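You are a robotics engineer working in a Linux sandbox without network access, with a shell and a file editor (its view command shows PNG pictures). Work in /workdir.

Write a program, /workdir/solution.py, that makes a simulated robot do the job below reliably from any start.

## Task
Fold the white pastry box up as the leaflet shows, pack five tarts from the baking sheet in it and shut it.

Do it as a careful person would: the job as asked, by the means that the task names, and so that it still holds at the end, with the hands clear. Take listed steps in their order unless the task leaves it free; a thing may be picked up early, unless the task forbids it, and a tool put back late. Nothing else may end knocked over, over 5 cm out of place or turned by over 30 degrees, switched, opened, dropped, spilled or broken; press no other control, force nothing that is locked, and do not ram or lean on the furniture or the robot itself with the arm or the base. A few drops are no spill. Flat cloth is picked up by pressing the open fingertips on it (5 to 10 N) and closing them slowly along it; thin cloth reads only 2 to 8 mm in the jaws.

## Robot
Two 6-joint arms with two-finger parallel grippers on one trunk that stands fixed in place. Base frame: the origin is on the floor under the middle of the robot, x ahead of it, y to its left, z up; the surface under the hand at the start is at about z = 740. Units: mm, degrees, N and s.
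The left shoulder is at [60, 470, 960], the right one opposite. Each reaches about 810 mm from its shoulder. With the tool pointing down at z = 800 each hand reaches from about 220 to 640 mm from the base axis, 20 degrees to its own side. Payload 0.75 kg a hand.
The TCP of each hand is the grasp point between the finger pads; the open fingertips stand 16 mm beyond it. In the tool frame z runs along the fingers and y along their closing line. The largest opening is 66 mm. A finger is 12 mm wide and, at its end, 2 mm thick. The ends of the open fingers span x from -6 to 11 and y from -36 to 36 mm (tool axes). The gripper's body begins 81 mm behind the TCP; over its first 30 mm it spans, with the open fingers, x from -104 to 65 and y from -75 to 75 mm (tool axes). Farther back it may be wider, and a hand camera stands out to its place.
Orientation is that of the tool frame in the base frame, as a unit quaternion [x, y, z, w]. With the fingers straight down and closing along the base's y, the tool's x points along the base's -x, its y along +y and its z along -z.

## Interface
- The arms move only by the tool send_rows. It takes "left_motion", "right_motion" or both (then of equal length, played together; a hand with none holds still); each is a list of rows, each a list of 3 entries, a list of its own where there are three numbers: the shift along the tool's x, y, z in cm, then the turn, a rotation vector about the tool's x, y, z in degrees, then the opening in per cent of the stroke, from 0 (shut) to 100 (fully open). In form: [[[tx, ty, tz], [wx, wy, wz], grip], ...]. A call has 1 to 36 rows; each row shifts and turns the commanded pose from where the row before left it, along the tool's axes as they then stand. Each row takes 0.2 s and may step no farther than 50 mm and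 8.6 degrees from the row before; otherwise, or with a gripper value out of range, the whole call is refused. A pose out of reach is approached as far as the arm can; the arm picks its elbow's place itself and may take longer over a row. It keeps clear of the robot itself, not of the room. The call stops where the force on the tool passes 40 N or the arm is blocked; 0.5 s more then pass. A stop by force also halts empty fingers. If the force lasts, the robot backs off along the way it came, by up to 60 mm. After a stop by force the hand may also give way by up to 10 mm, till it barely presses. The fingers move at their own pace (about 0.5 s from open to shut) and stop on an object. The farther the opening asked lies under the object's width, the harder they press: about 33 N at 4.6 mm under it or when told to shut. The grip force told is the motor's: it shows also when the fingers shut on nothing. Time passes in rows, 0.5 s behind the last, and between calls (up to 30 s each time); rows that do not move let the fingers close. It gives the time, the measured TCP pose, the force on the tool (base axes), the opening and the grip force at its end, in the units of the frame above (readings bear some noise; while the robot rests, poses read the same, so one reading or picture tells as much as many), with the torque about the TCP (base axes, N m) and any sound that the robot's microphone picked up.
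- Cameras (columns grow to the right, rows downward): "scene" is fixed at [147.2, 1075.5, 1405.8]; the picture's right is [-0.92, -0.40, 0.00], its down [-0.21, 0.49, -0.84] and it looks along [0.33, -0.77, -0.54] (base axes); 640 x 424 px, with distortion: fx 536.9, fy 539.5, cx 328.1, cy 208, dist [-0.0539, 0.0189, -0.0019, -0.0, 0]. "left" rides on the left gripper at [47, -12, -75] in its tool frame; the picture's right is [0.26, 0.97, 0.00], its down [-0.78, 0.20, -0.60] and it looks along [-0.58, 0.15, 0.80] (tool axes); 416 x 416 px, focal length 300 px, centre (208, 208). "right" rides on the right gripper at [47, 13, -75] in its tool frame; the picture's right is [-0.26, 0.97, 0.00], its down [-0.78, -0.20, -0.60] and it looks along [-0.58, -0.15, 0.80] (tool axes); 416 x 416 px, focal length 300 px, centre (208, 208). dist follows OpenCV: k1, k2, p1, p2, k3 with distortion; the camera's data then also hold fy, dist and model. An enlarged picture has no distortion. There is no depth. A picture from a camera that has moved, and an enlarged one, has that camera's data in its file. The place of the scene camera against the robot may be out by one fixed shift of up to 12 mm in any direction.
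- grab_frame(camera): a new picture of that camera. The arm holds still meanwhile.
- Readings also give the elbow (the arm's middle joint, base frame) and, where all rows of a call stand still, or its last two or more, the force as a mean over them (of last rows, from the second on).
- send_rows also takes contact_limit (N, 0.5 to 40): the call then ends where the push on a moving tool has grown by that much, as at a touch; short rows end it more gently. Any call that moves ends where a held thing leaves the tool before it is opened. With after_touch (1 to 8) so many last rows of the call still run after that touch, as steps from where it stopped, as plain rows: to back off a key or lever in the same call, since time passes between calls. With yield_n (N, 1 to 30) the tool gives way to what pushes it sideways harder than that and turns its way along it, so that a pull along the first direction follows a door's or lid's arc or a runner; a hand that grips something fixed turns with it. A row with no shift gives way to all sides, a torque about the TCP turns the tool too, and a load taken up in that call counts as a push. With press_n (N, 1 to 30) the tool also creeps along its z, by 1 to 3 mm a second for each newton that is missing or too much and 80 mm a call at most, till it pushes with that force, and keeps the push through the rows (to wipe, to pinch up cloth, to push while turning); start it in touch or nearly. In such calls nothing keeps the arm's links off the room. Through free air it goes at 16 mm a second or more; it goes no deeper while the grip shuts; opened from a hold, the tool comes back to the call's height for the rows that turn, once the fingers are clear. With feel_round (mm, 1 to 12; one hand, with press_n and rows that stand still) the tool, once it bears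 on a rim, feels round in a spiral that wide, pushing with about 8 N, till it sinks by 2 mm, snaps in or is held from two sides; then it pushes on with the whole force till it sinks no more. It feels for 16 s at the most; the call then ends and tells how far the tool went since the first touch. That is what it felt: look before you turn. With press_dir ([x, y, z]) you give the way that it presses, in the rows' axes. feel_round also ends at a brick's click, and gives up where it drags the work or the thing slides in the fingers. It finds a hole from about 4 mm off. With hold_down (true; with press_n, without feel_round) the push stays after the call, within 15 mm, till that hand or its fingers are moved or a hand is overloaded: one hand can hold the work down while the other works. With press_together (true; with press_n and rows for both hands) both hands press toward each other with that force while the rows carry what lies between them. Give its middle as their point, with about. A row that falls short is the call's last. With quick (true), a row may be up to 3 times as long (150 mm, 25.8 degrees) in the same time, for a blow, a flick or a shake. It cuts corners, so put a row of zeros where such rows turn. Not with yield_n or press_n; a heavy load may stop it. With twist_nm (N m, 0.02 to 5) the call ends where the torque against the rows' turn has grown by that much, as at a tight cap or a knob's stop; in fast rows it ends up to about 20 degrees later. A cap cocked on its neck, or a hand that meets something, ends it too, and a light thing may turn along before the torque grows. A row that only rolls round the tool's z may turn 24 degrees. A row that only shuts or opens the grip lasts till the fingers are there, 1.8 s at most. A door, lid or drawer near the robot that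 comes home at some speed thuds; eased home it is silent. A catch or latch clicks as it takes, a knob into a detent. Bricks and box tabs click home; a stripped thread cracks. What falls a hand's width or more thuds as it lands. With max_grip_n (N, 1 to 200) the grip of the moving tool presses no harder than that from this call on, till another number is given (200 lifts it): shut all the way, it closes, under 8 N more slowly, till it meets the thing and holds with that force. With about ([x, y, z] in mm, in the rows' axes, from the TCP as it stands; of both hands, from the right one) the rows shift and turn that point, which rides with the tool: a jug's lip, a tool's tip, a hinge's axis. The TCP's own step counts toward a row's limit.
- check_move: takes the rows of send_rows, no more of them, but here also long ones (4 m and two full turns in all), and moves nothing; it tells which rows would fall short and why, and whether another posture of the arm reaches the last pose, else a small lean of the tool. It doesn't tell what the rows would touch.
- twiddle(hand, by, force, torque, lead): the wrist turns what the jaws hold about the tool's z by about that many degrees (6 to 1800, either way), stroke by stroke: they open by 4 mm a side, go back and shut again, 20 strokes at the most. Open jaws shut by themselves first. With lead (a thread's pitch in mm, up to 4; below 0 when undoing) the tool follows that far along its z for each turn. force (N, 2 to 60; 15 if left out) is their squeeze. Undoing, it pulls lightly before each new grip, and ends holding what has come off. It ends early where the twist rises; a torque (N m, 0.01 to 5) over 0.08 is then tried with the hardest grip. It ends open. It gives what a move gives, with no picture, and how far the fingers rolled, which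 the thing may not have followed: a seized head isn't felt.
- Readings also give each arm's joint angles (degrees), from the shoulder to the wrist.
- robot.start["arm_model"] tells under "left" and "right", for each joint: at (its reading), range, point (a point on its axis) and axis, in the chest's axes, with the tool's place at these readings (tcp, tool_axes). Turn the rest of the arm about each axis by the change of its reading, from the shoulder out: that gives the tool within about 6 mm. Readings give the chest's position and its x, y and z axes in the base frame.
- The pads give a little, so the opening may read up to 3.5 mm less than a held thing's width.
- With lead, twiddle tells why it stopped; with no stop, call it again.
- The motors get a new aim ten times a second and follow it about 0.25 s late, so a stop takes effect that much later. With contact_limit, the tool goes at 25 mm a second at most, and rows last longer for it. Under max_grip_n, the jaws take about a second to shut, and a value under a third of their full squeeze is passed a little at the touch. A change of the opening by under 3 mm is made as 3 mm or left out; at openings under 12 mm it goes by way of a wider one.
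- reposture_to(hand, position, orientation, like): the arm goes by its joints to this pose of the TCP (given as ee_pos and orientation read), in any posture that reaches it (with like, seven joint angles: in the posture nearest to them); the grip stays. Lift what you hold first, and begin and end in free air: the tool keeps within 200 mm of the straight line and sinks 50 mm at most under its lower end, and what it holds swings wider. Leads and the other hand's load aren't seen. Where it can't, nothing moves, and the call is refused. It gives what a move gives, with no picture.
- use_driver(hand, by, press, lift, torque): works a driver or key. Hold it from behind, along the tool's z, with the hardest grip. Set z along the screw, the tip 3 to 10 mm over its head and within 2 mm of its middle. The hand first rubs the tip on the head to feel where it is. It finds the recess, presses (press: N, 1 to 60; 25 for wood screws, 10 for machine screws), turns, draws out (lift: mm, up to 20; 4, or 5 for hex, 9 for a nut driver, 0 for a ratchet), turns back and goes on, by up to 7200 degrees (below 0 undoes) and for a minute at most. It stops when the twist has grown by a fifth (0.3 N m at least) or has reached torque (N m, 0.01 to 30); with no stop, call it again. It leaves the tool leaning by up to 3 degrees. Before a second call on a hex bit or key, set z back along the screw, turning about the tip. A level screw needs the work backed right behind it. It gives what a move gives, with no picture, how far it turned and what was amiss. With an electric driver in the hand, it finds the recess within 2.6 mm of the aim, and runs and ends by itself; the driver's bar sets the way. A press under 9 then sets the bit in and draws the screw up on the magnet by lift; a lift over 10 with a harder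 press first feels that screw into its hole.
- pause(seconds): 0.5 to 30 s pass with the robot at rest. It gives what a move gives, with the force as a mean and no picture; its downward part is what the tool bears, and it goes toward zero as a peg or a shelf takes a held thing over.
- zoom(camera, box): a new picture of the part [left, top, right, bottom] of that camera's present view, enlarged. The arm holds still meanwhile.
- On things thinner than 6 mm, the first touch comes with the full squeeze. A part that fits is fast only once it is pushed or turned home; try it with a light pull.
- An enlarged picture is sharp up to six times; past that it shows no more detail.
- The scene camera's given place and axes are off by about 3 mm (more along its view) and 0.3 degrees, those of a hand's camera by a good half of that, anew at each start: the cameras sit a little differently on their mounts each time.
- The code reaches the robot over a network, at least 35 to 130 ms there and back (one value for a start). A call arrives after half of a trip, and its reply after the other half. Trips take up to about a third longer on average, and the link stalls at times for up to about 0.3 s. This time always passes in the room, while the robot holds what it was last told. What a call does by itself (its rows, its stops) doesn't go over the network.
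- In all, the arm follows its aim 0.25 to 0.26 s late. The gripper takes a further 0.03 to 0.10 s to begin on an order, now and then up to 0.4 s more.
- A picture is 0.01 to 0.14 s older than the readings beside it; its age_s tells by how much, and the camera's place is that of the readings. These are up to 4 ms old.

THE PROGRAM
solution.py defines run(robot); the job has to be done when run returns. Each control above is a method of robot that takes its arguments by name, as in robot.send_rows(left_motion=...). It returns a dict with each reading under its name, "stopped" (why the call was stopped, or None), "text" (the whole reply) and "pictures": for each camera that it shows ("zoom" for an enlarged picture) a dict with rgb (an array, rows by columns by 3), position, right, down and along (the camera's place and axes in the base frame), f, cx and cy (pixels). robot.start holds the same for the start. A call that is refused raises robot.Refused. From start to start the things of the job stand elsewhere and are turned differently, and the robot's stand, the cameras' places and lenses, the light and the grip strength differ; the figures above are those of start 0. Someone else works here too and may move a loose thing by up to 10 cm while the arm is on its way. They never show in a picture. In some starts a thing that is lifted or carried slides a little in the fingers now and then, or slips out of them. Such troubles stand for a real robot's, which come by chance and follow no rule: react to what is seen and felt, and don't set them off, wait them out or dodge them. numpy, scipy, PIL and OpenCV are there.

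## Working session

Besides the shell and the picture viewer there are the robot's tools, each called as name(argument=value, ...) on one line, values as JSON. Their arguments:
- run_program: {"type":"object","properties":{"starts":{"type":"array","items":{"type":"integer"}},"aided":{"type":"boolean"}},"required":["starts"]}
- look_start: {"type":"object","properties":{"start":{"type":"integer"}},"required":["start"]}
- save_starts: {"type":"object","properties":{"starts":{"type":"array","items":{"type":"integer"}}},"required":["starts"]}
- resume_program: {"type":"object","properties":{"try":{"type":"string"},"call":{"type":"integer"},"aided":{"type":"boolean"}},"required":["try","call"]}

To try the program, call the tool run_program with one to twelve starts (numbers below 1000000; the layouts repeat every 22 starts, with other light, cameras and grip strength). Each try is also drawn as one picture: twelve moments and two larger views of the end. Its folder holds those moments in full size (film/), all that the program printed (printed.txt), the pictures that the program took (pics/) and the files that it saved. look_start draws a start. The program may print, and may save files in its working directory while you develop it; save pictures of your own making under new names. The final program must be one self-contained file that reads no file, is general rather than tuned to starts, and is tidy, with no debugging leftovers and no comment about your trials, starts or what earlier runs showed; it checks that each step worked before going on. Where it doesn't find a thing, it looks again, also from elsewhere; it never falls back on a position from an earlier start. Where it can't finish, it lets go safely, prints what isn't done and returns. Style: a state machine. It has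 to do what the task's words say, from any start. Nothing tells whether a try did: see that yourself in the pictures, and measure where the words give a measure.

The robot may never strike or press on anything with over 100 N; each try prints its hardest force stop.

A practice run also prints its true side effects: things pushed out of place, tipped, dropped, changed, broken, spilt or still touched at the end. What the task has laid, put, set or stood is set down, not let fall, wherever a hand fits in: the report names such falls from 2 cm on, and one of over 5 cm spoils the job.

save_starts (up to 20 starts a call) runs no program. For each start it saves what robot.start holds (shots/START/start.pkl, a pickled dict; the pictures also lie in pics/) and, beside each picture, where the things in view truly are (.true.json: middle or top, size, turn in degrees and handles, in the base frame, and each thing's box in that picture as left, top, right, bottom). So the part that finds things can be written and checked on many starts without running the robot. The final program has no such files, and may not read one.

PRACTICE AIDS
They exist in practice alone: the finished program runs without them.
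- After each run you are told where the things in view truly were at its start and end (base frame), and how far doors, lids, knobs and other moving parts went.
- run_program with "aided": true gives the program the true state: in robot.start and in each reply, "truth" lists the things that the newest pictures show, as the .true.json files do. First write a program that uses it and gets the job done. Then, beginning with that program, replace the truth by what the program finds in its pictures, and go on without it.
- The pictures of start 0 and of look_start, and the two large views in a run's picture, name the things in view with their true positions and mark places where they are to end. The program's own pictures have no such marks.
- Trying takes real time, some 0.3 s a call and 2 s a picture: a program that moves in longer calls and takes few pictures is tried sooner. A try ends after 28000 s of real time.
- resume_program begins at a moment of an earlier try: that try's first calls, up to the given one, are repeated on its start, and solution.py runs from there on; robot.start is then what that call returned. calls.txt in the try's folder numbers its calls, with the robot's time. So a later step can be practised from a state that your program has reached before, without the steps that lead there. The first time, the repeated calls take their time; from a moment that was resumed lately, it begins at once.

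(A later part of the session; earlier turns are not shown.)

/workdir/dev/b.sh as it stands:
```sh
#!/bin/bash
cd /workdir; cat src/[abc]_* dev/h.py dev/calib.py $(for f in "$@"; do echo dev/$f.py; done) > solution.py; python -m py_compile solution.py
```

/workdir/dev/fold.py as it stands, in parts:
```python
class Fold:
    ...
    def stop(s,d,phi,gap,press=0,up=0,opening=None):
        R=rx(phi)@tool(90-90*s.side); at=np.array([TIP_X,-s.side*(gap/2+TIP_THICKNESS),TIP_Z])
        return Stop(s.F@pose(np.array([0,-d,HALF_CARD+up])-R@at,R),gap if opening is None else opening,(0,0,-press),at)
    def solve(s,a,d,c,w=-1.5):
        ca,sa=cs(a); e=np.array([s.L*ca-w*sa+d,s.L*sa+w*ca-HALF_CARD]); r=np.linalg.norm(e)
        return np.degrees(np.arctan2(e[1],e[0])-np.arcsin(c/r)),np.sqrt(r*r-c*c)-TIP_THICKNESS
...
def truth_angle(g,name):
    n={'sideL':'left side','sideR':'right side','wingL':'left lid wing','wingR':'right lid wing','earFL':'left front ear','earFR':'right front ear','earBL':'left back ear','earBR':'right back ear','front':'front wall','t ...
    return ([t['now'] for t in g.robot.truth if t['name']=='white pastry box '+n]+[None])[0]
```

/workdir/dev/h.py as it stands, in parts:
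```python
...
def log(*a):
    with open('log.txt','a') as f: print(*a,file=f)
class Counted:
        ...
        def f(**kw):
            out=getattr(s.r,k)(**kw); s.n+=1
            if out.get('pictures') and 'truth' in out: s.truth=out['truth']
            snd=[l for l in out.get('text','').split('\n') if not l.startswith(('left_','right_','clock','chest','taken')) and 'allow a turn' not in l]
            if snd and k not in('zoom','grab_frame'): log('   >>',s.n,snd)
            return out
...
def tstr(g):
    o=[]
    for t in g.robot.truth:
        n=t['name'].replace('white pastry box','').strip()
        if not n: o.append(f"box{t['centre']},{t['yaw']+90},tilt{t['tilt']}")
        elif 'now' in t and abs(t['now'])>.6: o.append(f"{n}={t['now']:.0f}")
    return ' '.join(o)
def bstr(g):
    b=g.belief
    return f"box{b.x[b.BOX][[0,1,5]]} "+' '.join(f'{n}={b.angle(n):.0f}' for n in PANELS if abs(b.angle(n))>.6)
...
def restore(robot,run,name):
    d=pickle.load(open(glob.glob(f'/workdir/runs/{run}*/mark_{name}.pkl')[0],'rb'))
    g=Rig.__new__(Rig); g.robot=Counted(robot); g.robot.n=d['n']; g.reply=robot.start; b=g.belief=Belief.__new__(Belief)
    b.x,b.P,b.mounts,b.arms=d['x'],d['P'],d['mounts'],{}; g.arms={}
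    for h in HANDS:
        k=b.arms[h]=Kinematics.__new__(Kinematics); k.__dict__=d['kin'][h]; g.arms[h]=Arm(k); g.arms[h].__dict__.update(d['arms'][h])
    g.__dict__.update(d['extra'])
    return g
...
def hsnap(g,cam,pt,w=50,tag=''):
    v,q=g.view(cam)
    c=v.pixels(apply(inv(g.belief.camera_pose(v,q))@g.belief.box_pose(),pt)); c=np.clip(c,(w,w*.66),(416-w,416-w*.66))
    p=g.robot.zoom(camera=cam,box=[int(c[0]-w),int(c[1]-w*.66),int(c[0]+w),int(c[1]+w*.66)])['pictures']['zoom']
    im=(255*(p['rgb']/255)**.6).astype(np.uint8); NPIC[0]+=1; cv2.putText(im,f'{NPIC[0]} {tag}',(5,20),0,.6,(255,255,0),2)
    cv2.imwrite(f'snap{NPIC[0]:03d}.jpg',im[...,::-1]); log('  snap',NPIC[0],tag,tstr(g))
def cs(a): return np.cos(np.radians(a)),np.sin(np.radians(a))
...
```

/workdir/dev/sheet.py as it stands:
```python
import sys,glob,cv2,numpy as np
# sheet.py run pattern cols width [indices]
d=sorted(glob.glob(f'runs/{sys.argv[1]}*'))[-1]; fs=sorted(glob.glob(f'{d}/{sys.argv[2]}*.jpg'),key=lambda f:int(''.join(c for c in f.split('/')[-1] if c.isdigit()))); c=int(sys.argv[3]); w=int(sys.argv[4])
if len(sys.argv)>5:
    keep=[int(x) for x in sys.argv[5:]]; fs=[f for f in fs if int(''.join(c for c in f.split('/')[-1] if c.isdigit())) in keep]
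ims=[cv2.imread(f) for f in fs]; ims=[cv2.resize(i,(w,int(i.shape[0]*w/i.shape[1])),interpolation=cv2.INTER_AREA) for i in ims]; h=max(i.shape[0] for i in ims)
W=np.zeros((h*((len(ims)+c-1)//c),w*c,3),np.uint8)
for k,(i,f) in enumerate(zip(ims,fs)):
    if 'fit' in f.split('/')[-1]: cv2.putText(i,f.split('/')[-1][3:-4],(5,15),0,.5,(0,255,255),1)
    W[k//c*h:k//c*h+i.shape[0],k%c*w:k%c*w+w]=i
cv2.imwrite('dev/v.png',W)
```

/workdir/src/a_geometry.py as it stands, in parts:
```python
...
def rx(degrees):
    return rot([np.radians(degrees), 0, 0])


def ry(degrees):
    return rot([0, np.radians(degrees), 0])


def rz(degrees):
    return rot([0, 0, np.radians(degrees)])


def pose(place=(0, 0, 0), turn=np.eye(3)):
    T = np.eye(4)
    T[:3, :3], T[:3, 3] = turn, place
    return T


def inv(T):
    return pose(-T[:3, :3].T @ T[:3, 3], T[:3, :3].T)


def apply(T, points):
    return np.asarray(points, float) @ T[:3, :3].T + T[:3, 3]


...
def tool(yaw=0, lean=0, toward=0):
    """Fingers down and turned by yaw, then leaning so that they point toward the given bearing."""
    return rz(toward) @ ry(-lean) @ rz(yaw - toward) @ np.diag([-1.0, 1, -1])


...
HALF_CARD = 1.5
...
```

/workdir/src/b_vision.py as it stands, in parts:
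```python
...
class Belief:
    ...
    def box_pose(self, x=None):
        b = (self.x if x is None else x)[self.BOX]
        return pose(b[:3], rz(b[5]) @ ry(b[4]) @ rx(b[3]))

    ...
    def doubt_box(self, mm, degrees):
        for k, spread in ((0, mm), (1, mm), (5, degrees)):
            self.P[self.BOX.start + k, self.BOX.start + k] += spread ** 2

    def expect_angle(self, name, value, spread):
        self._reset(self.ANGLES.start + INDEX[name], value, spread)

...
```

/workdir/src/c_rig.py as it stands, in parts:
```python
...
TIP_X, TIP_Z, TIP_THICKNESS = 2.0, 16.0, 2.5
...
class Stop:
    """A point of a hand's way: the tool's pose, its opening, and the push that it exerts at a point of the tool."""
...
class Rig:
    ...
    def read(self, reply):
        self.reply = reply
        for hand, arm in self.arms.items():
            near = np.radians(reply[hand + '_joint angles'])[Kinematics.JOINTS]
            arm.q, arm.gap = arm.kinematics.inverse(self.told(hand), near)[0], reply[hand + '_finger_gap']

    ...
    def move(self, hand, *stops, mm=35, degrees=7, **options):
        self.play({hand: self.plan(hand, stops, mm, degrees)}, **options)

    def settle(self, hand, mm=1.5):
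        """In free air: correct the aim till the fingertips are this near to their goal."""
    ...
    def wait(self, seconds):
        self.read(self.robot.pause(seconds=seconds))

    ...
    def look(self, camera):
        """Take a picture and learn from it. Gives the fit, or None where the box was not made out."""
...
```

```bash
cd /workdir && ls runs/018_start2/*.jpg | tr '\n' ' '; python dev/sheet.py 018_start2 fit 3 520 8 9 10
```

```text
runs/018_start2/fit001_scene.jpg runs/018_start2/fit002_left.jpg runs/018_start2/fit003_left.jpg runs/018_start2/fit004_left.jpg runs/018_start2/fit005_left.jpg runs/018_start2/fit006_left.jpg runs/018_start2/fit007_left.jpg runs/018_start2/fit008_left.jpg runs/018_start2/fit009_left.jpg runs/018_start2/fit010_left.jpg 
```

View /workdir/dev/v.png

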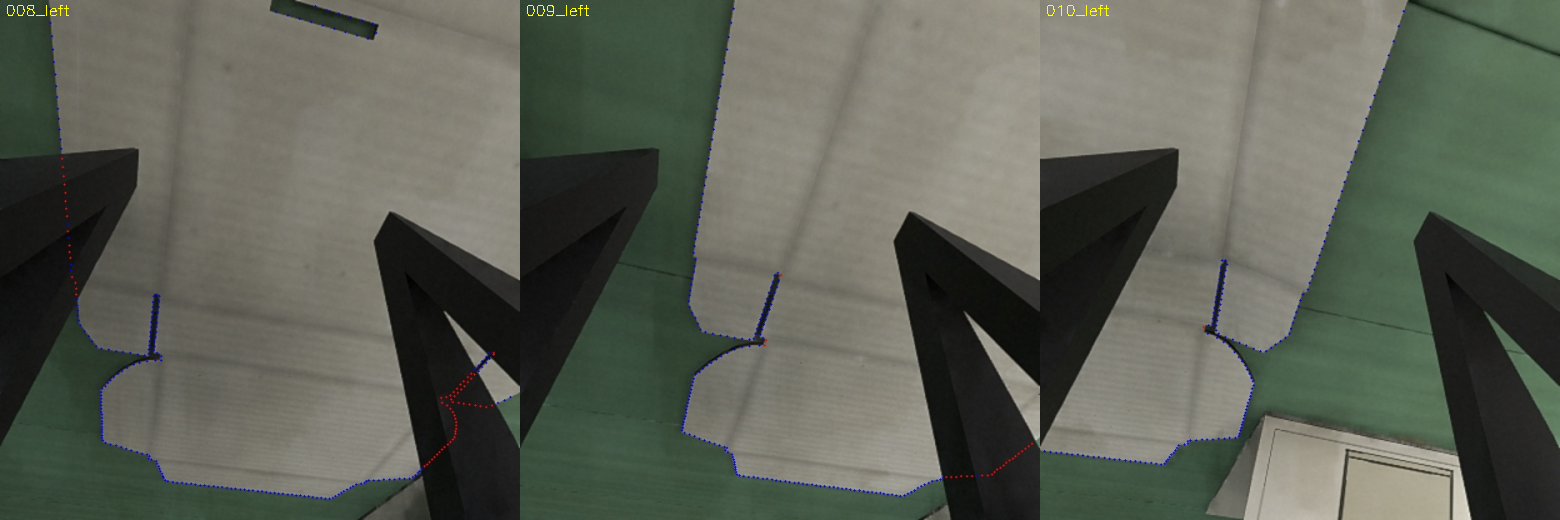

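```bash
cd /workdir && cat > dev/e9.py <<'E'
def trial(g,name,side,along,grip,phi0=-3,psi=0,lam=0,press=12,steps=6,top=5.5):
    b=g.belief; f=Fold(g,name,along,45,side)
    def st(d,phi,gap,pr=0,up=0,opening=None):
        R=rx(phi)@rz(psi)@ry(lam)@tool(90-90*side); lowx=TIP_X+(5*np.sign(-R[2,0]) if abs(lam)>5 else 0)
        at=np.array([lowx,-side*(gap/2+TIP_THICKNESS),TIP_Z])
        return Stop(f.F@pose(np.array([0,-d,HALF_CARD+up])-R@at,R),gap if opening is None else opening,(0,0,-pr),at)
    span=68.5*cs(psi)[0]-6*abs(cs(psi)[1]); d=span-45-4
    g.move('left',st(d,phi0,66,up=8),max_grip_n=200); g.settle('left')
    g.move('left',st(d,phi0,66),st(d,phi0,66,press),mm=4)
    g.move('left',st(d,phi0,61,press,opening=45),st(d,phi0,61,press,opening=45),max_grip_n=grip); g.wait(.6)
    T=inv(f.F)@g.at('left'); gap=g.arms['left'].gap; o=f'gap {gap} grip {g.reply["left_grip_force"]} zA {apply(T,(TIP_X,-side*gap/2,16))[2]:.1f} zB {apply(T,(TIP_X,side*gap/2,16))[2]:.1f}'
    g.robot.grab_frame(camera='left'); a0=truth_angle(g,name)
    g.move('left',*[st(d,p,61,press,opening=45) for p in np.linspace(phi0,-2.7+top*.75,steps+1)[1:]])
    T=inv(f.F)@g.at('left'); gap=g.arms['left'].gap; o+=f' -> gap {gap} zA {apply(T,(TIP_X,-side*gap/2,16))[2]:.1f} zB {apply(T,(TIP_X,side*gap/2,16))[2]:.1f}'
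    g.robot.grab_frame(camera='left'); a1=truth_angle(g,name)
    log(name,f'g{grip} phi{phi0} psi{psi} lam{lam} pr{press} n{steps}:',o,'| angle',a0,a1)
    g.move('left',st(d,0,66,up=2),st(d,0,66,up=50),max_grip_n=200)
    b.doubt_box(3,1.5); b.expect_angle(name,1,2); g.look('left')
def run(robot):
    g=restore(robot,'018_start12','cal')
    try:
        for name,side in (('sideL',1),('sideR',-1)):
            for kw in (dict(grip=3),dict(grip=6),dict(grip=12),dict(grip=25),dict(grip=6,phi0=-5),dict(grip=6,press=6),dict(grip=6,steps=1),dict(grip=6,psi=20),dict(grip=6,lam=30),dict(grip=6,psi=20,lam=35),dict(grip=6,psi=-20,lam=35)):
                try: trial(g,name,side,0,**kw)
                except Trouble as e: log(kw,str(e)[:80]); T=g.at('left'); g.move('left',Stop(pose((0,0,40))@T,66),max_grip_n=200)
    except Exception: log(traceback.format_exc()[-600:])
E
dev/b.sh fold e9
```

```text
(no output)
```

resume_program(try="018_start12", call=14, aided=true)

```text
start 12: the program ran to its end; ended at 243 s after 219 calls; force stops 0; side effects: none; picture: runs/019_start12/film.png
truly, at the start (base frame, mm): white pastry box middle [340.0, 175.0, 741.0], turned -84.0 degrees; tart middle [380.0, -123.0, 753.0], turned -108.0 degrees; white pastry box inside top [342.0, 176.0, 743.0], turned -84.0 degrees; tart middle [440.0, -69.0, 753.0], turned 172.0 degrees; tart middle [464.0, -156.0, 753.0], turned -148.0 degrees; tart middle [523.0, -102.0, 753.0], turned 132.0 degrees; tart middle [404.0, -209.0, 753.0], turned -68.0 degrees; white pastry box back wall middle [437.0, 185.0, 741.0], turned to -0.0 degrees (shut 90.0, open 0.0); white pastry box left back ear middle [424.0, 306.0, 741.0], turned to 0.0 degrees (shut 90.0, open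 0.0); white pastry box lid middle [528.0, 194.0, 741.0], turned to -0.0 degrees (shut 90.0, open 0.0); white pastry box left side middle [329.0, 296.0, 741.0], turned to 0.0 degrees (shut 90.0, open 0.0); white pastry box right back ear middle [448.0, 64.0, 741.0], turned to 0.0 degrees (shut 90.0, open 0.0); white pastry box left lid wing middle [520.0, 305.0, 741.0], turned to 0.0 degrees (shut 90.0, open 0.0); white pastry box right side middle [352.0, 54.0, 741.0], turned to 0.0 degrees (shut 90.0, open 0.0); white pastry box front wall middle [244.0, 166.0, 741.0], turned to -0.0 degrees (shut 90.0, open 0.0); white pastry box right lid wing middle [541.0, 83.0, 741.0], turned to 0.0 degrees (shut 90.0, open 0.0)
truly, at the end (base frame, mm): white pastry box middle [339.0, 218.0, 741.0], turned -89.0 degrees; tart middle [380.0, -123.0, 753.0], turned -108.0 degrees; white pastry box inside top [340.0, 218.0, 743.0], turned -89.0 degrees; tart middle [440.0, -69.0, 753.0], turned 172.0 degrees; tart middle [464.0, -156.0, 753.0], turned -148.0 degrees; tart middle [523.0, -102.0, 753.0], turned 132.0 degrees; tart middle [404.0, -209.0, 753.0], turned -68.0 degrees; white pastry box right side middle [340.0, 96.0, 742.0], turned to 0.5 degrees (shut 90.0, open 0.0); white pastry box right front ear middle [241.0, 96.0, 742.0], turned to 0.3 degrees (shut 90.0, open 0.0); white pastry box right back ear middle [436.0, 98.0, 742.0], turned to 0.4 degrees (shut 90.0, open 0.0); white pastry box front wall middle [242.0, 217.0, 742.0], turned to 0.1 degrees (shut 90.0, open 0.0); white pastry box wall top middle [216.0, 217.0, 742.0], turned to 0.0 degrees (shut 90.0, open 0.0); white pastry box back wall middle [435.0, 219.0, 742.0], turned to 0.0 degrees (shut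 90.0, open 0.0); white pastry box inner wall middle [191.0, 217.0, 742.0], turned to -0.0 degrees (shut 90.0, open 0.0); white pastry box right lid wing middle [531.0, 108.0, 742.0], turned to 0.1 degrees (shut 90.0, open 0.0); white pastry box lid middle [527.0, 220.0, 742.0], turned to -0.0 degrees (shut 90.0, open 0.0)
truly, parts that move: white pastry box back wall turns from 90 (shut) to 0 (open) degrees: -0 at the start, -0 to 0.1 on the way, 0 at the end; white pastry box left back ear turns from 90 (shut) to 0 (open) degrees: 0 at the start, 0 to 0.4 on the way, 0.4 at the end; white pastry box lid turns from 90 (shut) to 0 (open) degrees: -0 at the start, -0.1 to -0 on the way, -0 at the end; white pastry box left side turns from 90 (shut) to 0 (open) degrees: 0 at the start, 0 to 6.8 on the way, 0.9 at the end; white pastry box right back ear turns from 90 (shut) to 0 (open) degrees: 0 at the start, 0 to 0.4 on the way, 0.4 at the end; white pastry box left lid wing turns from 90 (shut) to 0 (open) degrees: 0 at the start, 0 to 0.1 on the way, 0.1 at the end; white pastry box right side turns from 90 (shut) to 0 (open) degrees: 0 at the start, 0 to 6.7 on the way, 0.5 at the end; white pastry box front wall turns from 90 (shut) to 0 (open) degrees: -0 at the start, -0 to 0.4 on the way, 0.1 at the end
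```

```bash
cd /workdir && cut -c1-200 runs/019*/log.txt
```

```text
sideL g3 phi-3 psi0 lam0 pr12 n6: gap 60.1 grip 2.7 zA 0.1 zB -2.3 -> gap 60.1 zA 0.3 zB 2.1 | angle 0.2 5.3
sideL g6 phi-3 psi0 lam0 pr12 n6: gap 60.5 grip 8.0 zA 0.2 zB -2.1 -> gap 60.3 zA -0.1 zB 1.6 | angle 1.0 6.2
sideL g12 phi-3 psi0 lam0 pr12 n6: gap 59.4 grip 10.5 zA 0.2 zB -2.2 -> gap 59.4 zA 0.2 zB 1.9 | angle 1.3 6.6
sideL g25 phi-3 psi0 lam0 pr12 n6: gap 52.4 grip 21.3 zA 0.2 zB -1.6 -> gap 50.6 zA 0.1 zB 2.2 | angle 1.5 6.7
sideL g6 phi-5 psi0 lam0 pr12 n6: gap 49.7 grip 3.5 zA 0.5 zB -2.7 -> gap 45.3 zA 0.1 zB 2.0 | angle 0.3 0.3
sideL g6 phi-3 psi0 lam0 pr6 n6: gap 59.4 grip 5.9 zA 0.4 zB -1.7 -> gap 59.2 zA 0.3 zB 2.6 | angle 0.7 6.4
sideL g6 phi-3 psi0 lam0 pr12 n1: gap 60.3 grip 8.1 zA -0.1 zB -2.7 -> gap 60.1 zA -0.1 zB 1.7 | angle 1.2 6.8
sideL g6 phi-3 psi20 lam0 pr12 n6: gap 60.1 grip 8.5 zA -0.2 zB -2.3 -> gap 59.8 zA 0.2 zB 2.4 | angle 0.9 6.1
sideL g6 phi-3 psi0 lam30 pr12 n6: gap 60.3 grip 6.4 zA 2.0 zB -0.3 -> gap 60.3 zA 2.2 zB 3.6 | angle 1.0 5.6
sideL g6 phi-3 psi20 lam35 pr12 n6: gap 61.2 grip 4.1 zA 2.4 zB -0.1 -> gap 49.1 zA 2.8 zB 3.9 | angle 1.1 0.1
sideL g6 phi-3 psi-20 lam35 pr12 n6: gap 60.1 grip 6.2 zA 2.4 zB 0.0 -> gap 59.8 zA 2.5 zB 3.7 | angle 0.2 4.6
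sideR g3 phi-3 psi0 lam0 pr12 n6: gap 59.8 grip 3.7 zA 0.3 zB -2.2 -> gap 59.4 zA 0.4 zB 1.9 | angle 0.4 5.3
sideR g6 phi-3 psi0 lam0 pr12 n6: gap 58.1 grip 3.7 zA 0.5 zB -1.6 -> gap 45.8 zA 0.7 zB 1.9 | angle 1.5 1.1
sideR g12 phi-3 psi0 lam0 pr12 n6: gap 45.3 grip 4.5 zA 0.3 zB -1.7 -> gap 45.1 zA 0.6 zB 1.5 | angle 1.1 5.2
sideR g25 phi-3 psi0 lam0 pr12 n6: gap 46.0 grip 2.5 zA 0.3 zB -1.7 -> gap 46.0 zA 0.3 zB 1.6 | angle 1.0 5.1
sideR g6 phi-5 psi0 lam0 pr12 n6: gap 45.8 grip 1.0 zA 0.5 zB -2.5 -> gap 44.9 zA 0.4 zB 1.8 | angle 0.6 1.3
sideR g6 phi-3 psi0 lam0 pr6 n6: gap 46.9 grip 1.9 zA 0.5 zB -1.4 -> gap 46.2 zA 0.4 zB 1.5 | angle 1.1 1.4
sideR g6 phi-3 psi0 lam0 pr12 n1: gap 46.0 grip 0.8 zA 0.3 zB -1.5 -> gap 45.5 zA 0.4 zB 1.6 | angle 1.1 1.4
sideR g6 phi-3 psi20 lam0 pr12 n6: gap 57.0 grip 5.9 zA 0.4 zB -1.6 -> gap 56.5 zA 0.4 zB 1.8 | angle 1.6 5.7
sideR g6 phi-3 psi0 lam30 pr12 n6: gap 61.4 grip 4.4 zA 3.4 zB 1.3 -> gap 60.9 zA 3.6 zB 6.0 | angle 1.4 6.7
sideR g6 phi-3 psi20 lam35 pr12 n6: gap 50.2 grip 3.8 zA 4.0 zB 2.9 -> gap 45.5 zA 3.8 zB 5.6 | angle 0.0 0.0
sideR g6 phi-3 psi-20 lam35 pr12 n6: gap 59.8 grip 6.7 zA 3.8 zB 2.0 -> gap 47.3 zA 4.0 zB 6.2 | angle 0.5 0.5
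```

```bash
cd /workdir && cat > dev/e9.py <<'E'
def trial(g,name,side,along,L,grip,press=12,inc=2,top=30,phi0=-2.3):
    b=g.belief; f=Fold(g,name,along,L,side); d=min(22,66+2.5-L-4); g0=d+L-2.5-3
    g.move('left',f.stop(d,phi0,66,up=50),f.stop(d,phi0,66,up=8),max_grip_n=200); g.settle('left')
    g.move('left',f.stop(d,phi0,66,opening=g0+7),f.stop(d,phi0,66,press,opening=g0+7),mm=4) if 0 else None
    g.move('left',f.stop(d,phi0,g0+7),f.stop(d,phi0,g0+7,press),mm=4)
    g.move('left',f.stop(d,phi0,g0+2,press,opening=g0-15),f.stop(d,phi0,g0+2,press,opening=g0-15),max_grip_n=grip); g.wait(.6)
    o=[]
    def rec():
        T=inv(f.F)@g.at('left'); gap=g.arms['left'].gap; g.robot.grab_frame(camera='left'); A=apply(T,(TIP_X,-side*(gap/2+2.5),16)); B=apply(T,(TIP_X,side*gap/2,16)); a=truth_angle(g,name)
        o.append(f'[{a} gap{gap:.1f} g{g.reply["left_grip_force"]:.0f} A{A[1]:.0f},{A[2]:.1f} B{np.degrees(np.arctan2(B[2]+1.5,B[1])):.1f}]'); return a,gap
    rec()
    for a in np.arange(inc,top+.1,inc):
        g.move('left',f.stop(d,*f.solve(a,d,1.5,0),press,opening=g0-15))
        t,gap=rec()
        if t is not None and a>5 and t<a-8: break
    log(name,f'g{grip} pr{press}:',*o)
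    g.move('left',f.stop(d,15,66,up=2),f.stop(d,0,66,up=50),max_grip_n=200)
    b.doubt_box(3,1.5); b.expect_angle(name,5,8); g.look('left'); log(bstr(g),'|',tstr(g))
def run(robot):
    g=restore(robot,'018_start12','cal')
    try:
        for name,side,along,L,kw in (('sideL',1,0,45,dict(grip=3)),('sideR',-1,0,45,dict(grip=7)),('wingL',1,190,36.7,dict(grip=12)),('wingR',-1,190,36.7,dict(grip=5)),('flap',1,0,37.2,dict(grip=10))):
            try: trial(g,name,side,along,L,inc=3,**kw)
            except Trouble as e: log(name,kw,str(e)[:80]); T=g.at('left'); g.move('left',Stop(pose((0,0,40))@T,66),max_grip_n=200)
    except Exception: log(traceback.format_exc()[-600:])
E
dev/b.sh fold e9
```

```text
(no output)
```

resume_program(try="018_start12", call=14, aided=true)

```text
start 12: the program ran to its end; ended at 59 s after 45 calls; force stops 0; side effects: none; picture: runs/020_start12/film.png
truly, at the start (base frame, mm): white pastry box middle [340.0, 175.0, 741.0], turned -84.0 degrees; tart middle [380.0, -123.0, 753.0], turned -108.0 degrees; white pastry box inside top [342.0, 176.0, 743.0], turned -84.0 degrees; tart middle [440.0, -69.0, 753.0], turned 172.0 degrees; tart middle [464.0, -156.0, 753.0], turned -148.0 degrees; tart middle [523.0, -102.0, 753.0], turned 132.0 degrees; tart middle [404.0, -209.0, 753.0], turned -68.0 degrees; white pastry box back wall middle [437.0, 185.0, 741.0], turned to -0.0 degrees (shut 90.0, open 0.0); white pastry box left back ear middle [424.0, 306.0, 741.0], turned to 0.0 degrees (shut 90.0, open 0.0); white pastry box lid middle [528.0, 194.0, 741.0], turned to -0.0 degrees (shut 90.0, open 0.0); white pastry box left side middle [329.0, 296.0, 741.0], turned to 0.0 degrees (shut 90.0, open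 0.0); white pastry box right back ear middle [448.0, 64.0, 741.0], turned to 0.0 degrees (shut 90.0, open 0.0); white pastry box left lid wing middle [520.0, 305.0, 741.0], turned to 0.0 degrees (shut 90.0, open 0.0); white pastry box right side middle [352.0, 54.0, 741.0], turned to 0.0 degrees (shut 90.0, open 0.0); white pastry box front wall middle [244.0, 166.0, 741.0], turned to -0.0 degrees (shut 90.0, open 0.0); white pastry box right lid wing middle [541.0, 83.0, 741.0], turned to 0.0 degrees (shut 90.0, open 0.0)
truly, at the end (base frame, mm): white pastry box middle [339.0, 193.0, 742.0], turned -87.0 degrees; tart middle [380.0, -123.0, 753.0], turned -108.0 degrees; white pastry box inside top [340.0, 193.0, 743.0], turned -87.0 degrees; tart middle [440.0, -69.0, 753.0], turned 172.0 degrees; tart middle [464.0, -156.0, 753.0], turned -148.0 degrees; tart middle [523.0, -102.0, 753.0], turned 132.0 degrees; tart middle [404.0, -209.0, 753.0], turned -68.0 degrees; white pastry box left lid wing middle [523.0, 315.0, 742.0], turned to 0.8 degrees (shut 90.0, open 0.0); white pastry box left back ear middle [427.0, 320.0, 742.0], turned to 0.1 degrees (shut 90.0, open 0.0); white pastry box lid middle [527.0, 204.0, 741.0], turned to 0.1 degrees (shut 90.0, open 0.0); white pastry box lid flap middle [613.0, 209.0, 742.0], turned to 0.1 degrees (shut 90.0, open 0.0); white pastry box back wall middle [435.0, 198.0, 742.0], turned to -0.1 degrees (shut 90.0, open 0.0); white pastry box left side middle [331.0, 314.0, 742.0], turned to 0.9 degrees (shut 90.0, open 0.0); white pastry box right lid wing middle [536.0, 93.0, 742.0], turned to 0.2 degrees (shut 90.0, open 0.0); baking sheet middle [437.0, -126.0, 744.0], turned 132.0 degrees; white pastry box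 right back ear middle [442.0, 77.0, 742.0], turned to 0.2 degrees (shut 90.0, open 0.0)
truly, parts that move: white pastry box back wall turns from 90 (shut) to 0 (open) degrees: -0 at the start, -0.1 to 0.1 on the way, -0.1 at the end; white pastry box left back ear turns from 90 (shut) to 0 (open) degrees: 0 at the start, 0 to 0.1 on the way, 0.1 at the end; white pastry box lid turns from 90 (shut) to 0 (open) degrees: -0 at the start, -0.1 to 0.1 on the way, 0.1 at the end; white pastry box left side turns from 90 (shut) to 0 (open) degrees: 0 at the start, 0 to 4.5 on the way, 0.9 at the end; white pastry box right back ear turns from 90 (shut) to 0 (open) degrees: 0 at the start, 0 to 0.2 on the way, 0.2 at the end; white pastry box left lid wing turns from 90 (shut) to 0 (open) degrees: 0 at the start, 0 to 4.8 on the way, 0.8 at the end; white pastry box right side turns from 90 (shut) to 0 (open) degrees: 0 at the start, 0 to 0.9 on the way, 0.9 at the end; white pastry box front wall turns from 90 (shut) to 0 (open) degrees: -0 at the start, -0 to -0 on the way, 0 at the end
```

```bash
cd /workdir && cut -c1-600 runs/020*/log.txt
```

```text
sideL g3 pr12: [0.2 gap61.4 g3 A-18,0.2 B-0.4] [2.4 gap61.2 g3 A-18,0.4 B2.1] [4.5 gap61.2 g3 A-18,0.4 B5.0] [1.0 gap49.1 g1 A-15,0.4 B8.6] [1.0 gap45.3 g2 A-14,0.2 B11.0]
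box[337.9 177.3   5.7] sideL=2 | box[340.0, 177.0, 741.0],5.0,tilt0 left side=1
sideR g7 pr12: [0.9 gap43.8 g0 A-10,0.6 B1.1] [0.9 gap43.8 g0 A-10,0.2 B2.1] [0.9 gap43.8 g0 A-10,0.1 B4.4] [0.9 gap43.3 g0 A-10,0.2 B7.5]
box[336.5 192.    3.6] sideL=2 sideR=4 | box[339.0, 192.0, 742.0],4.0,tilt0 right side=1
wingL g12 pr12: [0.3 gap56.3 g10 A-21,-0.0 B0.0] [2.0 gap56.3 g10 A-21,-0.2 B1.7] [4.8 gap56.3 g10 A-21,-0.2 B4.3] [0.8 gap38.9 g2 A-18,-0.0 B9.2]
box[337.9 192.9   3.6] sideL=2 sideR=4 | box[339.0, 193.0, 742.0],3.0,tilt0 left lid wing=1 left side=1
wingR {'grip': 5} the left hand does not reach [536.  97. 808.]
flap {'grip': 10} the left hand does not reach [609. 208. 808.]
```

```bash
cd /workdir && python - <<'E'
s=open('dev/e9.py').read()
s=s.replace("return a,gap","\n        if pics: hsnap(g,'left',apply(inv(b.box_pose())@f.F,B),18,f'{a}')\n        return a,gap").replace("phi0=-2.3):","phi0=-2.3,pics=0):").replace("'); \n","')\n")
s=s.replace("for a in np.arange(inc,top+.1,inc)","for a in np.r_[np.arange(4,12,1),np.arange(12,top,3)]").replace("t<a-8","t<a-5")
s=s[:s.index('        for name,side,along')]+"""        for name,side,along,L,kw in (('sideL',1,0,45,dict(grip=7,pics=1)),('wingL',1,190,36.7,dict(grip=22,press=18))):
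            try: trial(g,name,side,along,L,**kw)
            except Trouble as e: log(name,kw,str(e)[:80]); T=g.at('left'); g.move('left',Stop(pose((0,0,40))@T,66),max_grip_n=200)
    except Exception: log(traceback.format_exc()[-600:])
"""
open('dev/e9.py','w').write(s)
E
dev/b.sh fold e9
```

```text
(no output)
```

resume_program(try="018_start12", call=14, aided=true)

```text
start 12: the program ran to its end; ended at 61 s after 81 calls; force stops 0; side effects: none; picture: runs/021_start12/film.png
truly, at the start (base frame, mm): white pastry box middle [340.0, 175.0, 741.0], turned -84.0 degrees; tart middle [380.0, -123.0, 753.0], turned -108.0 degrees; white pastry box inside top [342.0, 176.0, 743.0], turned -84.0 degrees; tart middle [440.0, -69.0, 753.0], turned 172.0 degrees; tart middle [464.0, -156.0, 753.0], turned -148.0 degrees; tart middle [523.0, -102.0, 753.0], turned 132.0 degrees; tart middle [404.0, -209.0, 753.0], turned -68.0 degrees; white pastry box back wall middle [437.0, 185.0, 741.0], turned to -0.0 degrees (shut 90.0, open 0.0); white pastry box left back ear middle [424.0, 306.0, 741.0], turned to 0.0 degrees (shut 90.0, open 0.0); white pastry box lid middle [528.0, 194.0, 741.0], turned to -0.0 degrees (shut 90.0, open 0.0); white pastry box left side middle [329.0, 296.0, 741.0], turned to 0.0 degrees (shut 90.0, open 0.0); white pastry box right back ear middle [448.0, 64.0, 741.0], turned to 0.0 degrees (shut 90.0, open 0.0); white pastry box left lid wing middle [520.0, 305.0, 741.0], turned to 0.0 degrees (shut 90.0, open 0.0); white pastry box right side middle [352.0, 54.0, 741.0], turned to 0.0 degrees (shut 90.0, open 0.0); white pastry box front wall middle [244.0, 166.0, 741.0], turned to -0.0 degrees (shut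 90.0, open 0.0); white pastry box right lid wing middle [541.0, 83.0, 741.0], turned to 0.0 degrees (shut 90.0, open 0.0)
truly, at the end (base frame, mm): white pastry box middle [339.0, 176.0, 742.0], turned -85.0 degrees; tart middle [380.0, -123.0, 753.0], turned -108.0 degrees; white pastry box inside top [340.0, 176.0, 743.0], turned -85.0 degrees; tart middle [464.0, -156.0, 753.0], turned -148.0 degrees; tart middle [523.0, -102.0, 753.0], turned 132.0 degrees; tart middle [404.0, -209.0, 753.0], turned -68.0 degrees; white pastry box left lid wing middle [520.0, 303.0, 742.0], turned to 0.2 degrees (shut 90.0, open 0.0); white pastry box left back ear middle [425.0, 305.0, 742.0], turned to 0.1 degrees (shut 90.0, open 0.0); white pastry box lid middle [526.0, 192.0, 741.0], turned to 0.2 degrees (shut 90.0, open 0.0); white pastry box lid flap middle [613.0, 199.0, 742.0], turned to 0.2 degrees (shut 90.0, open 0.0); white pastry box back wall middle [435.0, 184.0, 742.0], turned to -0.3 degrees (shut 90.0, open 0.0); white pastry box left side middle [329.0, 297.0, 742.0], turned to 0.2 degrees (shut 90.0, open 0.0); white pastry box right lid wing middle [538.0, 81.0, 742.0], turned to 0.1 degrees (shut 90.0, open 0.0); white pastry box right back ear middle [445.0, 63.0, 742.0], turned to 0.1 degrees (shut 90.0, open 0.0); baking sheet middle [437.0, -126.0, 744.0], turned 132.0 degrees; white pastry box left front ear middle [230.0, 289.0, 742.0], turned to 0.0 degrees (shut 90.0, open 0.0)
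truly, parts that move: white pastry box back wall turns from 90 (shut) to 0 (open) degrees: -0 at the start, -0.4 to 0.1 on the way, -0.3 at the end; white pastry box left back ear turns from 90 (shut) to 0 (open) degrees: 0 at the start, 0 to 0.1 on the way, 0.1 at the end; white pastry box lid turns from 90 (shut) to 0 (open) degrees: -0 at the start, -0.1 to 0.3 on the way, 0.2 at the end; white pastry box left side turns from 90 (shut) to 0 (open) degrees: 0 at the start, 0 to 10.6 on the way, 0.2 at the end; white pastry box right back ear turns from 90 (shut) to 0 (open) degrees: 0 at the start, 0 to 0.1 on the way, 0.1 at the end; white pastry box left lid wing turns from 90 (shut) to 0 (open) degrees: 0 at the start, 0 to 12.9 on the way, 0.2 at the end; white pastry box right side turns from 90 (shut) to 0 (open) degrees: 0 at the start, 0 to 0 on the way, 0 at the end; white pastry box front wall turns from 90 (shut) to 0 (open) degrees: -0 at the start, -0 to -0 on the way, 0 at the end
```

```bash
cd /workdir && grep -v snap runs/021*/log.txt | cut -c1-800; python dev/sheet.py 021 snap 4 400
```

```text
sideL g7 pr12: [0.2 gap60.9 g8 A-18,0.2 B-0.4] [3.4 gap60.7 g8 A-18,0.4 B3.1] [4.4 gap60.7 g7 A-18,0.3 B4.0] [5.2 gap60.7 g8 A-18,0.0 B4.5] [6.1 gap60.5 g7 A-18,0.1 B5.5] [7.2 gap60.5 g7 A-18,0.2 B6.6] [8.1 gap60.5 g7 A-18,0.2 B7.5] [9.2 gap60.5 g7 A-18,-0.1 B8.4] [10.2 gap60.5 g8 A-18,-0.1 B9.3] [10.6 gap60.5 g7 A-18,-0.2 B9.8] [0.1 gap46.6 g0 A-14,0.2 B13.9]
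box[337.5 177.5   5.6] sideL=2 | box[340.0, 178.0, 741.0],5.0,tilt0
wingL g22 pr18: [1.8 gap46.4 g18 A-12,-0.2 B1.0] [4.0 gap46.2 g17 A-12,-0.4 B2.9] [4.8 gap46.2 g17 A-12,-0.3 B3.9] [5.6 gap46.2 g17 A-12,-0.3 B4.7] [6.4 gap46.2 g17 A-12,-0.3 B5.5] [6.7 gap46.2 g17 A-12,-0.3 B5.9] [7.8 gap40.3 g6 A-8,-0.5 B6.7] [8.4 gap40.3 g6 A-8,-0.5 B7.5] [8.8 gap40.3 g6 A-8,-0.4 B7.9] [9.2 gap40.3 g6 A-8,-0.4 B8.6] [11.6 gap40.0 g5 A-8,-0.5 B10.8] [12.9 gap40.0 g6 A-8,-0.7 B12.4]
box[337.7 176.4   4.9] sideL=2 wingL=-1 | box[339.0, 176.0, 742.0],5.0,tilt0
```

View /workdir/dev/v.png

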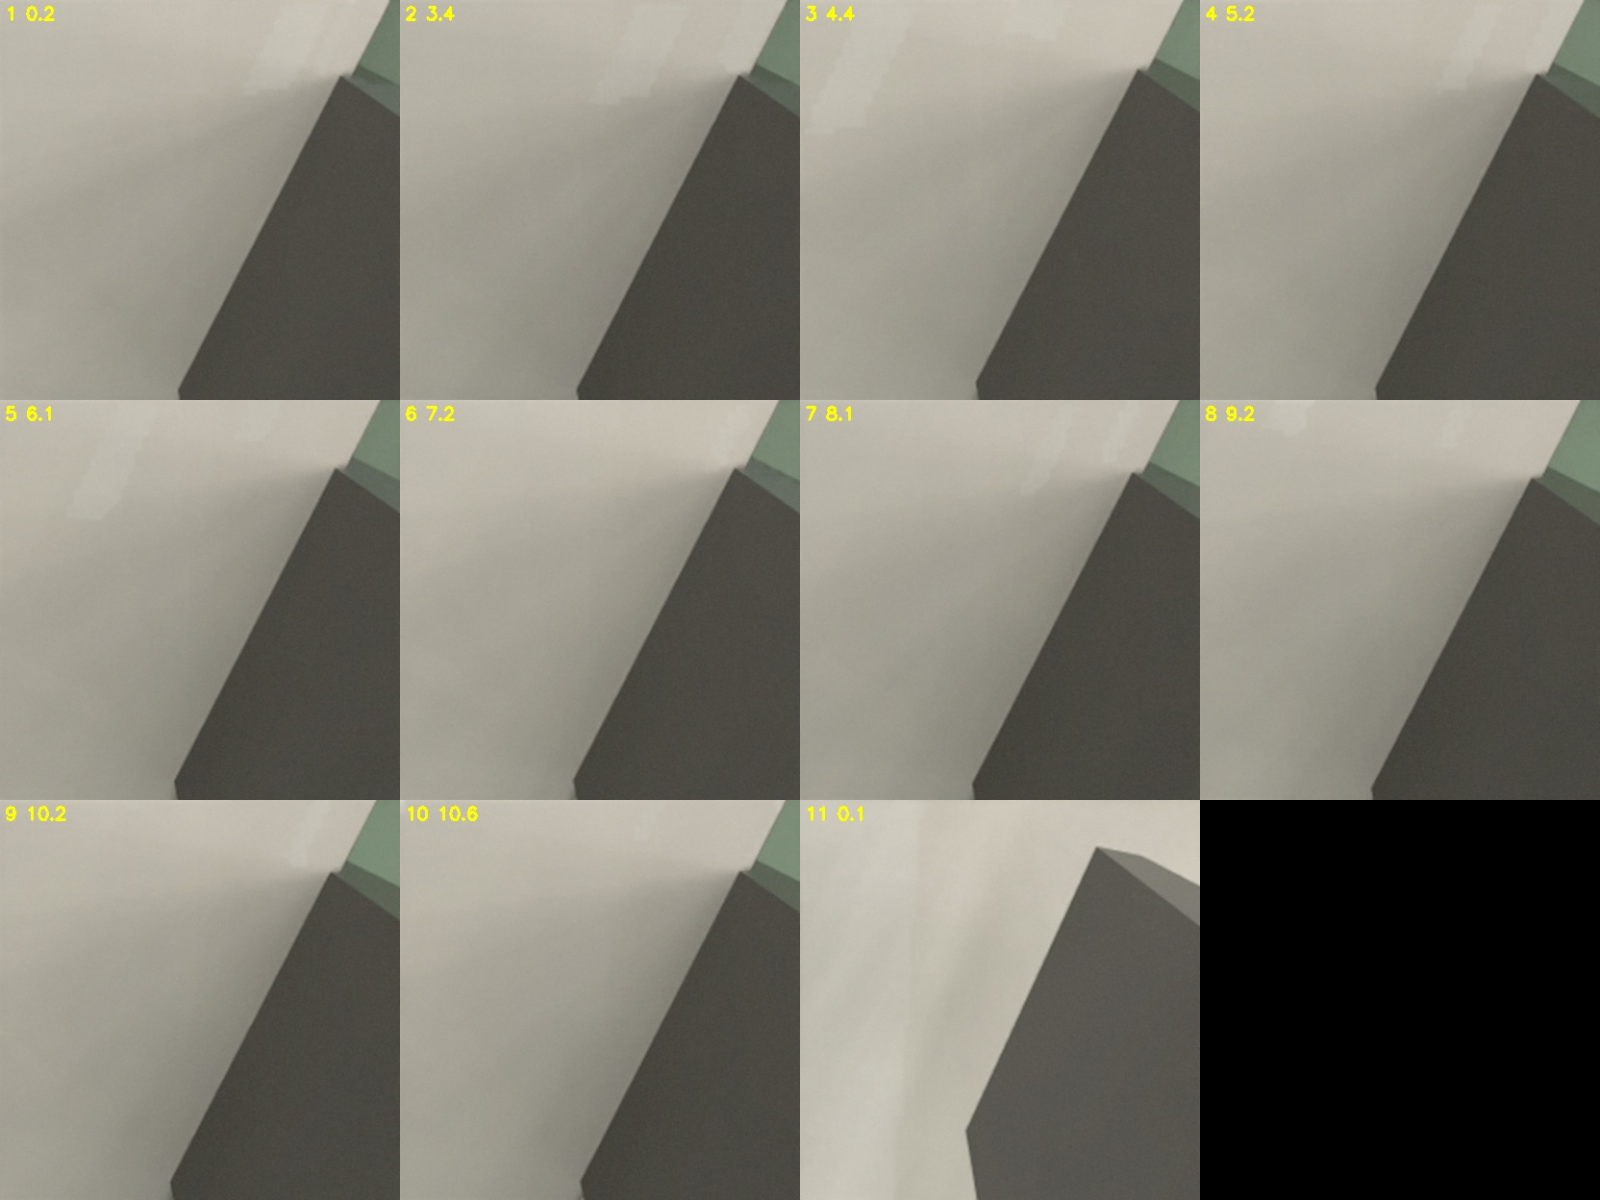

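```bash
cd /workdir && cat > dev/e9.py <<'E'
def trial(g,name,side,grip=7,press=15,rows=4,drift=0,top=13,phi0=-2,lat=0,L=45,along=0):
    b=g.belief; f=Fold(g,name,along,L,side); d=min(22,66+2.5-L-4); g0=d+L-2.5
    def S(*a,**k):
        s=f.stop(*a,**k); 
        if lat: s.wrench=s.wrench+Stop(s.place,0,-lat*f.F[:3,1]).wrench
        return s
    g.move('left',f.stop(d,phi0,66,up=8),max_grip_n=200); g.settle('left')
    g.move('left',f.stop(d,phi0,66),f.stop(d,phi0,66,press),mm=4)
    g.move('left',S(d,phi0,g0-1,press,opening=g0-8),S(d,phi0,g0-1,press,opening=g0-8),max_grip_n=grip); g.wait(.5)
    o=[]
    def rec():
        T=inv(f.F)@g.at('left'); gap=g.arms['left'].gap; g.robot.grab_frame(camera='left'); A=apply(T,(TIP_X,-side*(gap/2+2.5),16)); B=apply(T,(TIP_X,side*gap/2,16)); a=truth_angle(g,name)
        o.append(f'[{a} gap{gap:.1f} g{g.reply["left_grip_force"]:.0f} A{A[1]:.1f},{A[2]:.1f} B{np.degrees(np.arctan2(B[2]+1.5,B[1])):.1f}]'); return a,gap
    rec()
    g.move('left',*[S(d+drift*a,phi0+a*.72,g0-1,press,opening=g0-8) for a in np.linspace(0,top,rows+1)[1:]],degrees=8); rec()
    log(name,f'g{grip} pr{press} n{rows} dr{drift} lat{lat}:',*o)
    g.move('left',f.stop(d+drift*top,phi0+top*.72,66,press),f.stop(d+drift*top,5,66,up=2),f.stop(d,0,66,up=50),max_grip_n=200)
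    b.doubt_box(3,1.5); b.expect_angle(name,1,2); g.look('left')
def run(robot):
    g=restore(robot,'018_start12','cal')
    try:
        for kw in (dict(rows=13),dict(),dict(drift=.4),dict(drift=-.4),dict(grip=12,press=20),dict(grip=4,press=8),dict(lat=4),dict(lat=4,rows=13),dict(grip=12,press=20,lat=6),dict(grip=3,lat=7),dict(grip=7,rows=26),dict(rows=2)):
          for name,side in (('sideL',1),('sideR',-1)):
            try: trial(g,name,side,**kw)
            except Trouble as e: log(name,kw,str(e)[:80]); T=g.at('left'); g.move('left',Stop(pose((0,0,40))@T,66),max_grip_n=200)
    except Exception: log(traceback.format_exc()[-600:])
E
dev/b.sh fold e9
```

```text
(no output)
```

resume_program(try="018_start12", call=14, aided=true)

```text
start 12: the program ran to its end; ended at 331 s after 259 calls; force stops 1, the hardest at 40 N; side effects: none; picture: runs/022_start12/film.png
truly, at the start (base frame, mm): white pastry box middle [340.0, 175.0, 741.0], turned -84.0 degrees; tart middle [380.0, -123.0, 753.0], turned -108.0 degrees; white pastry box inside top [342.0, 176.0, 743.0], turned -84.0 degrees; tart middle [440.0, -69.0, 753.0], turned 172.0 degrees; tart middle [464.0, -156.0, 753.0], turned -148.0 degrees; tart middle [523.0, -102.0, 753.0], turned 132.0 degrees; tart middle [404.0, -209.0, 753.0], turned -68.0 degrees; white pastry box back wall middle [437.0, 185.0, 741.0], turned to -0.0 degrees (shut 90.0, open 0.0); white pastry box left back ear middle [424.0, 306.0, 741.0], turned to 0.0 degrees (shut 90.0, open 0.0); white pastry box lid middle [528.0, 194.0, 741.0], turned to -0.0 degrees (shut 90.0, open 0.0); white pastry box left side middle [329.0, 296.0, 741.0], turned to 0.0 degrees (shut 90.0, open 0.0); white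 pastry box right back ear middle [448.0, 64.0, 741.0], turned to 0.0 degrees (shut 90.0, open 0.0); white pastry box left lid wing middle [520.0, 305.0, 741.0], turned to 0.0 degrees (shut 90.0, open 0.0); white pastry box right side middle [352.0, 54.0, 741.0], turned to 0.0 degrees (shut 90.0, open 0.0); white pastry box front wall middle [244.0, 166.0, 741.0], turned to -0.0 degrees (shut 90.0, open 0.0); white pastry box right lid wing middle [541.0, 83.0, 741.0], turned to 0.0 degrees (shut 90.0, open 0.0)
truly, at the end (base frame, mm): white pastry box middle [336.0, 252.0, 741.0], turned -87.0 degrees; tart middle [380.0, -123.0, 753.0], turned -108.0 degrees; white pastry box inside top [337.0, 252.0, 743.0], turned -87.0 degrees; tart middle [440.0, -69.0, 753.0], turned 172.0 degrees; tart middle [464.0, -156.0, 753.0], turned -148.0 degrees; tart middle [523.0, -102.0, 753.0], turned 132.0 degrees; tart middle [404.0, -209.0, 753.0], turned -68.0 degrees; white pastry box right side middle [341.0, 131.0, 742.0], turned to 0.1 degrees (shut 90.0, open 0.0); white pastry box right back ear middle [437.0, 135.0, 742.0], turned to 0.4 degrees (shut 90.0, open 0.0); white pastry box right front ear middle [242.0, 126.0, 742.0], turned to 0.3 degrees (shut 90.0, open 0.0); white pastry box back wall middle [432.0, 257.0, 742.0], turned to 0.0 degrees (shut 90.0, open 0.0); white pastry box front wall middle [239.0, 248.0, 742.0], turned to 0.0 degrees (shut 90.0, open 0.0); white pastry box wall top middle [213.0, 246.0, 742.0], turned to -0.0 degrees (shut 90.0, open 0.0); white pastry box right lid wing middle [532.0, 150.0, 742.0], turned to 0.1 degrees (shut 90.0, open 0.0); white pastry box inner wall middle [188.0, 245.0, 742.0], turned to -0.0 degrees (shut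 90.0, open 0.0); white pastry box lid middle [524.0, 261.0, 742.0], turned to -0.0 degrees (shut 90.0, open 0.0)
truly, parts that move: white pastry box back wall turns from 90 (shut) to 0 (open) degrees: -0 at the start, -0 to 0.1 on the way, 0 at the end; white pastry box left back ear turns from 90 (shut) to 0 (open) degrees: 0 at the start, 0 to 0.4 on the way, 0.3 at the end; white pastry box lid turns from 90 (shut) to 0 (open) degrees: -0 at the start, -0.2 to -0 on the way, -0 at the end; white pastry box left side turns from 90 (shut) to 0 (open) degrees: 0 at the start, 0 to 12.9 on the way, 0.3 at the end; white pastry box right back ear turns from 90 (shut) to 0 (open) degrees: 0 at the start, 0 to 0.4 on the way, 0.4 at the end; white pastry box left lid wing turns from 90 (shut) to 0 (open) degrees: 0 at the start, 0 to 0.2 on the way, 0.2 at the end; white pastry box right side turns from 90 (shut) to 0 (open) degrees: 0 at the start, 0 to 11.5 on the way, 0.1 at the end; white pastry box front wall turns from 90 (shut) to 0 (open) degrees: -0 at the start, -0 to 0.2 on the way, 0 at the end
```

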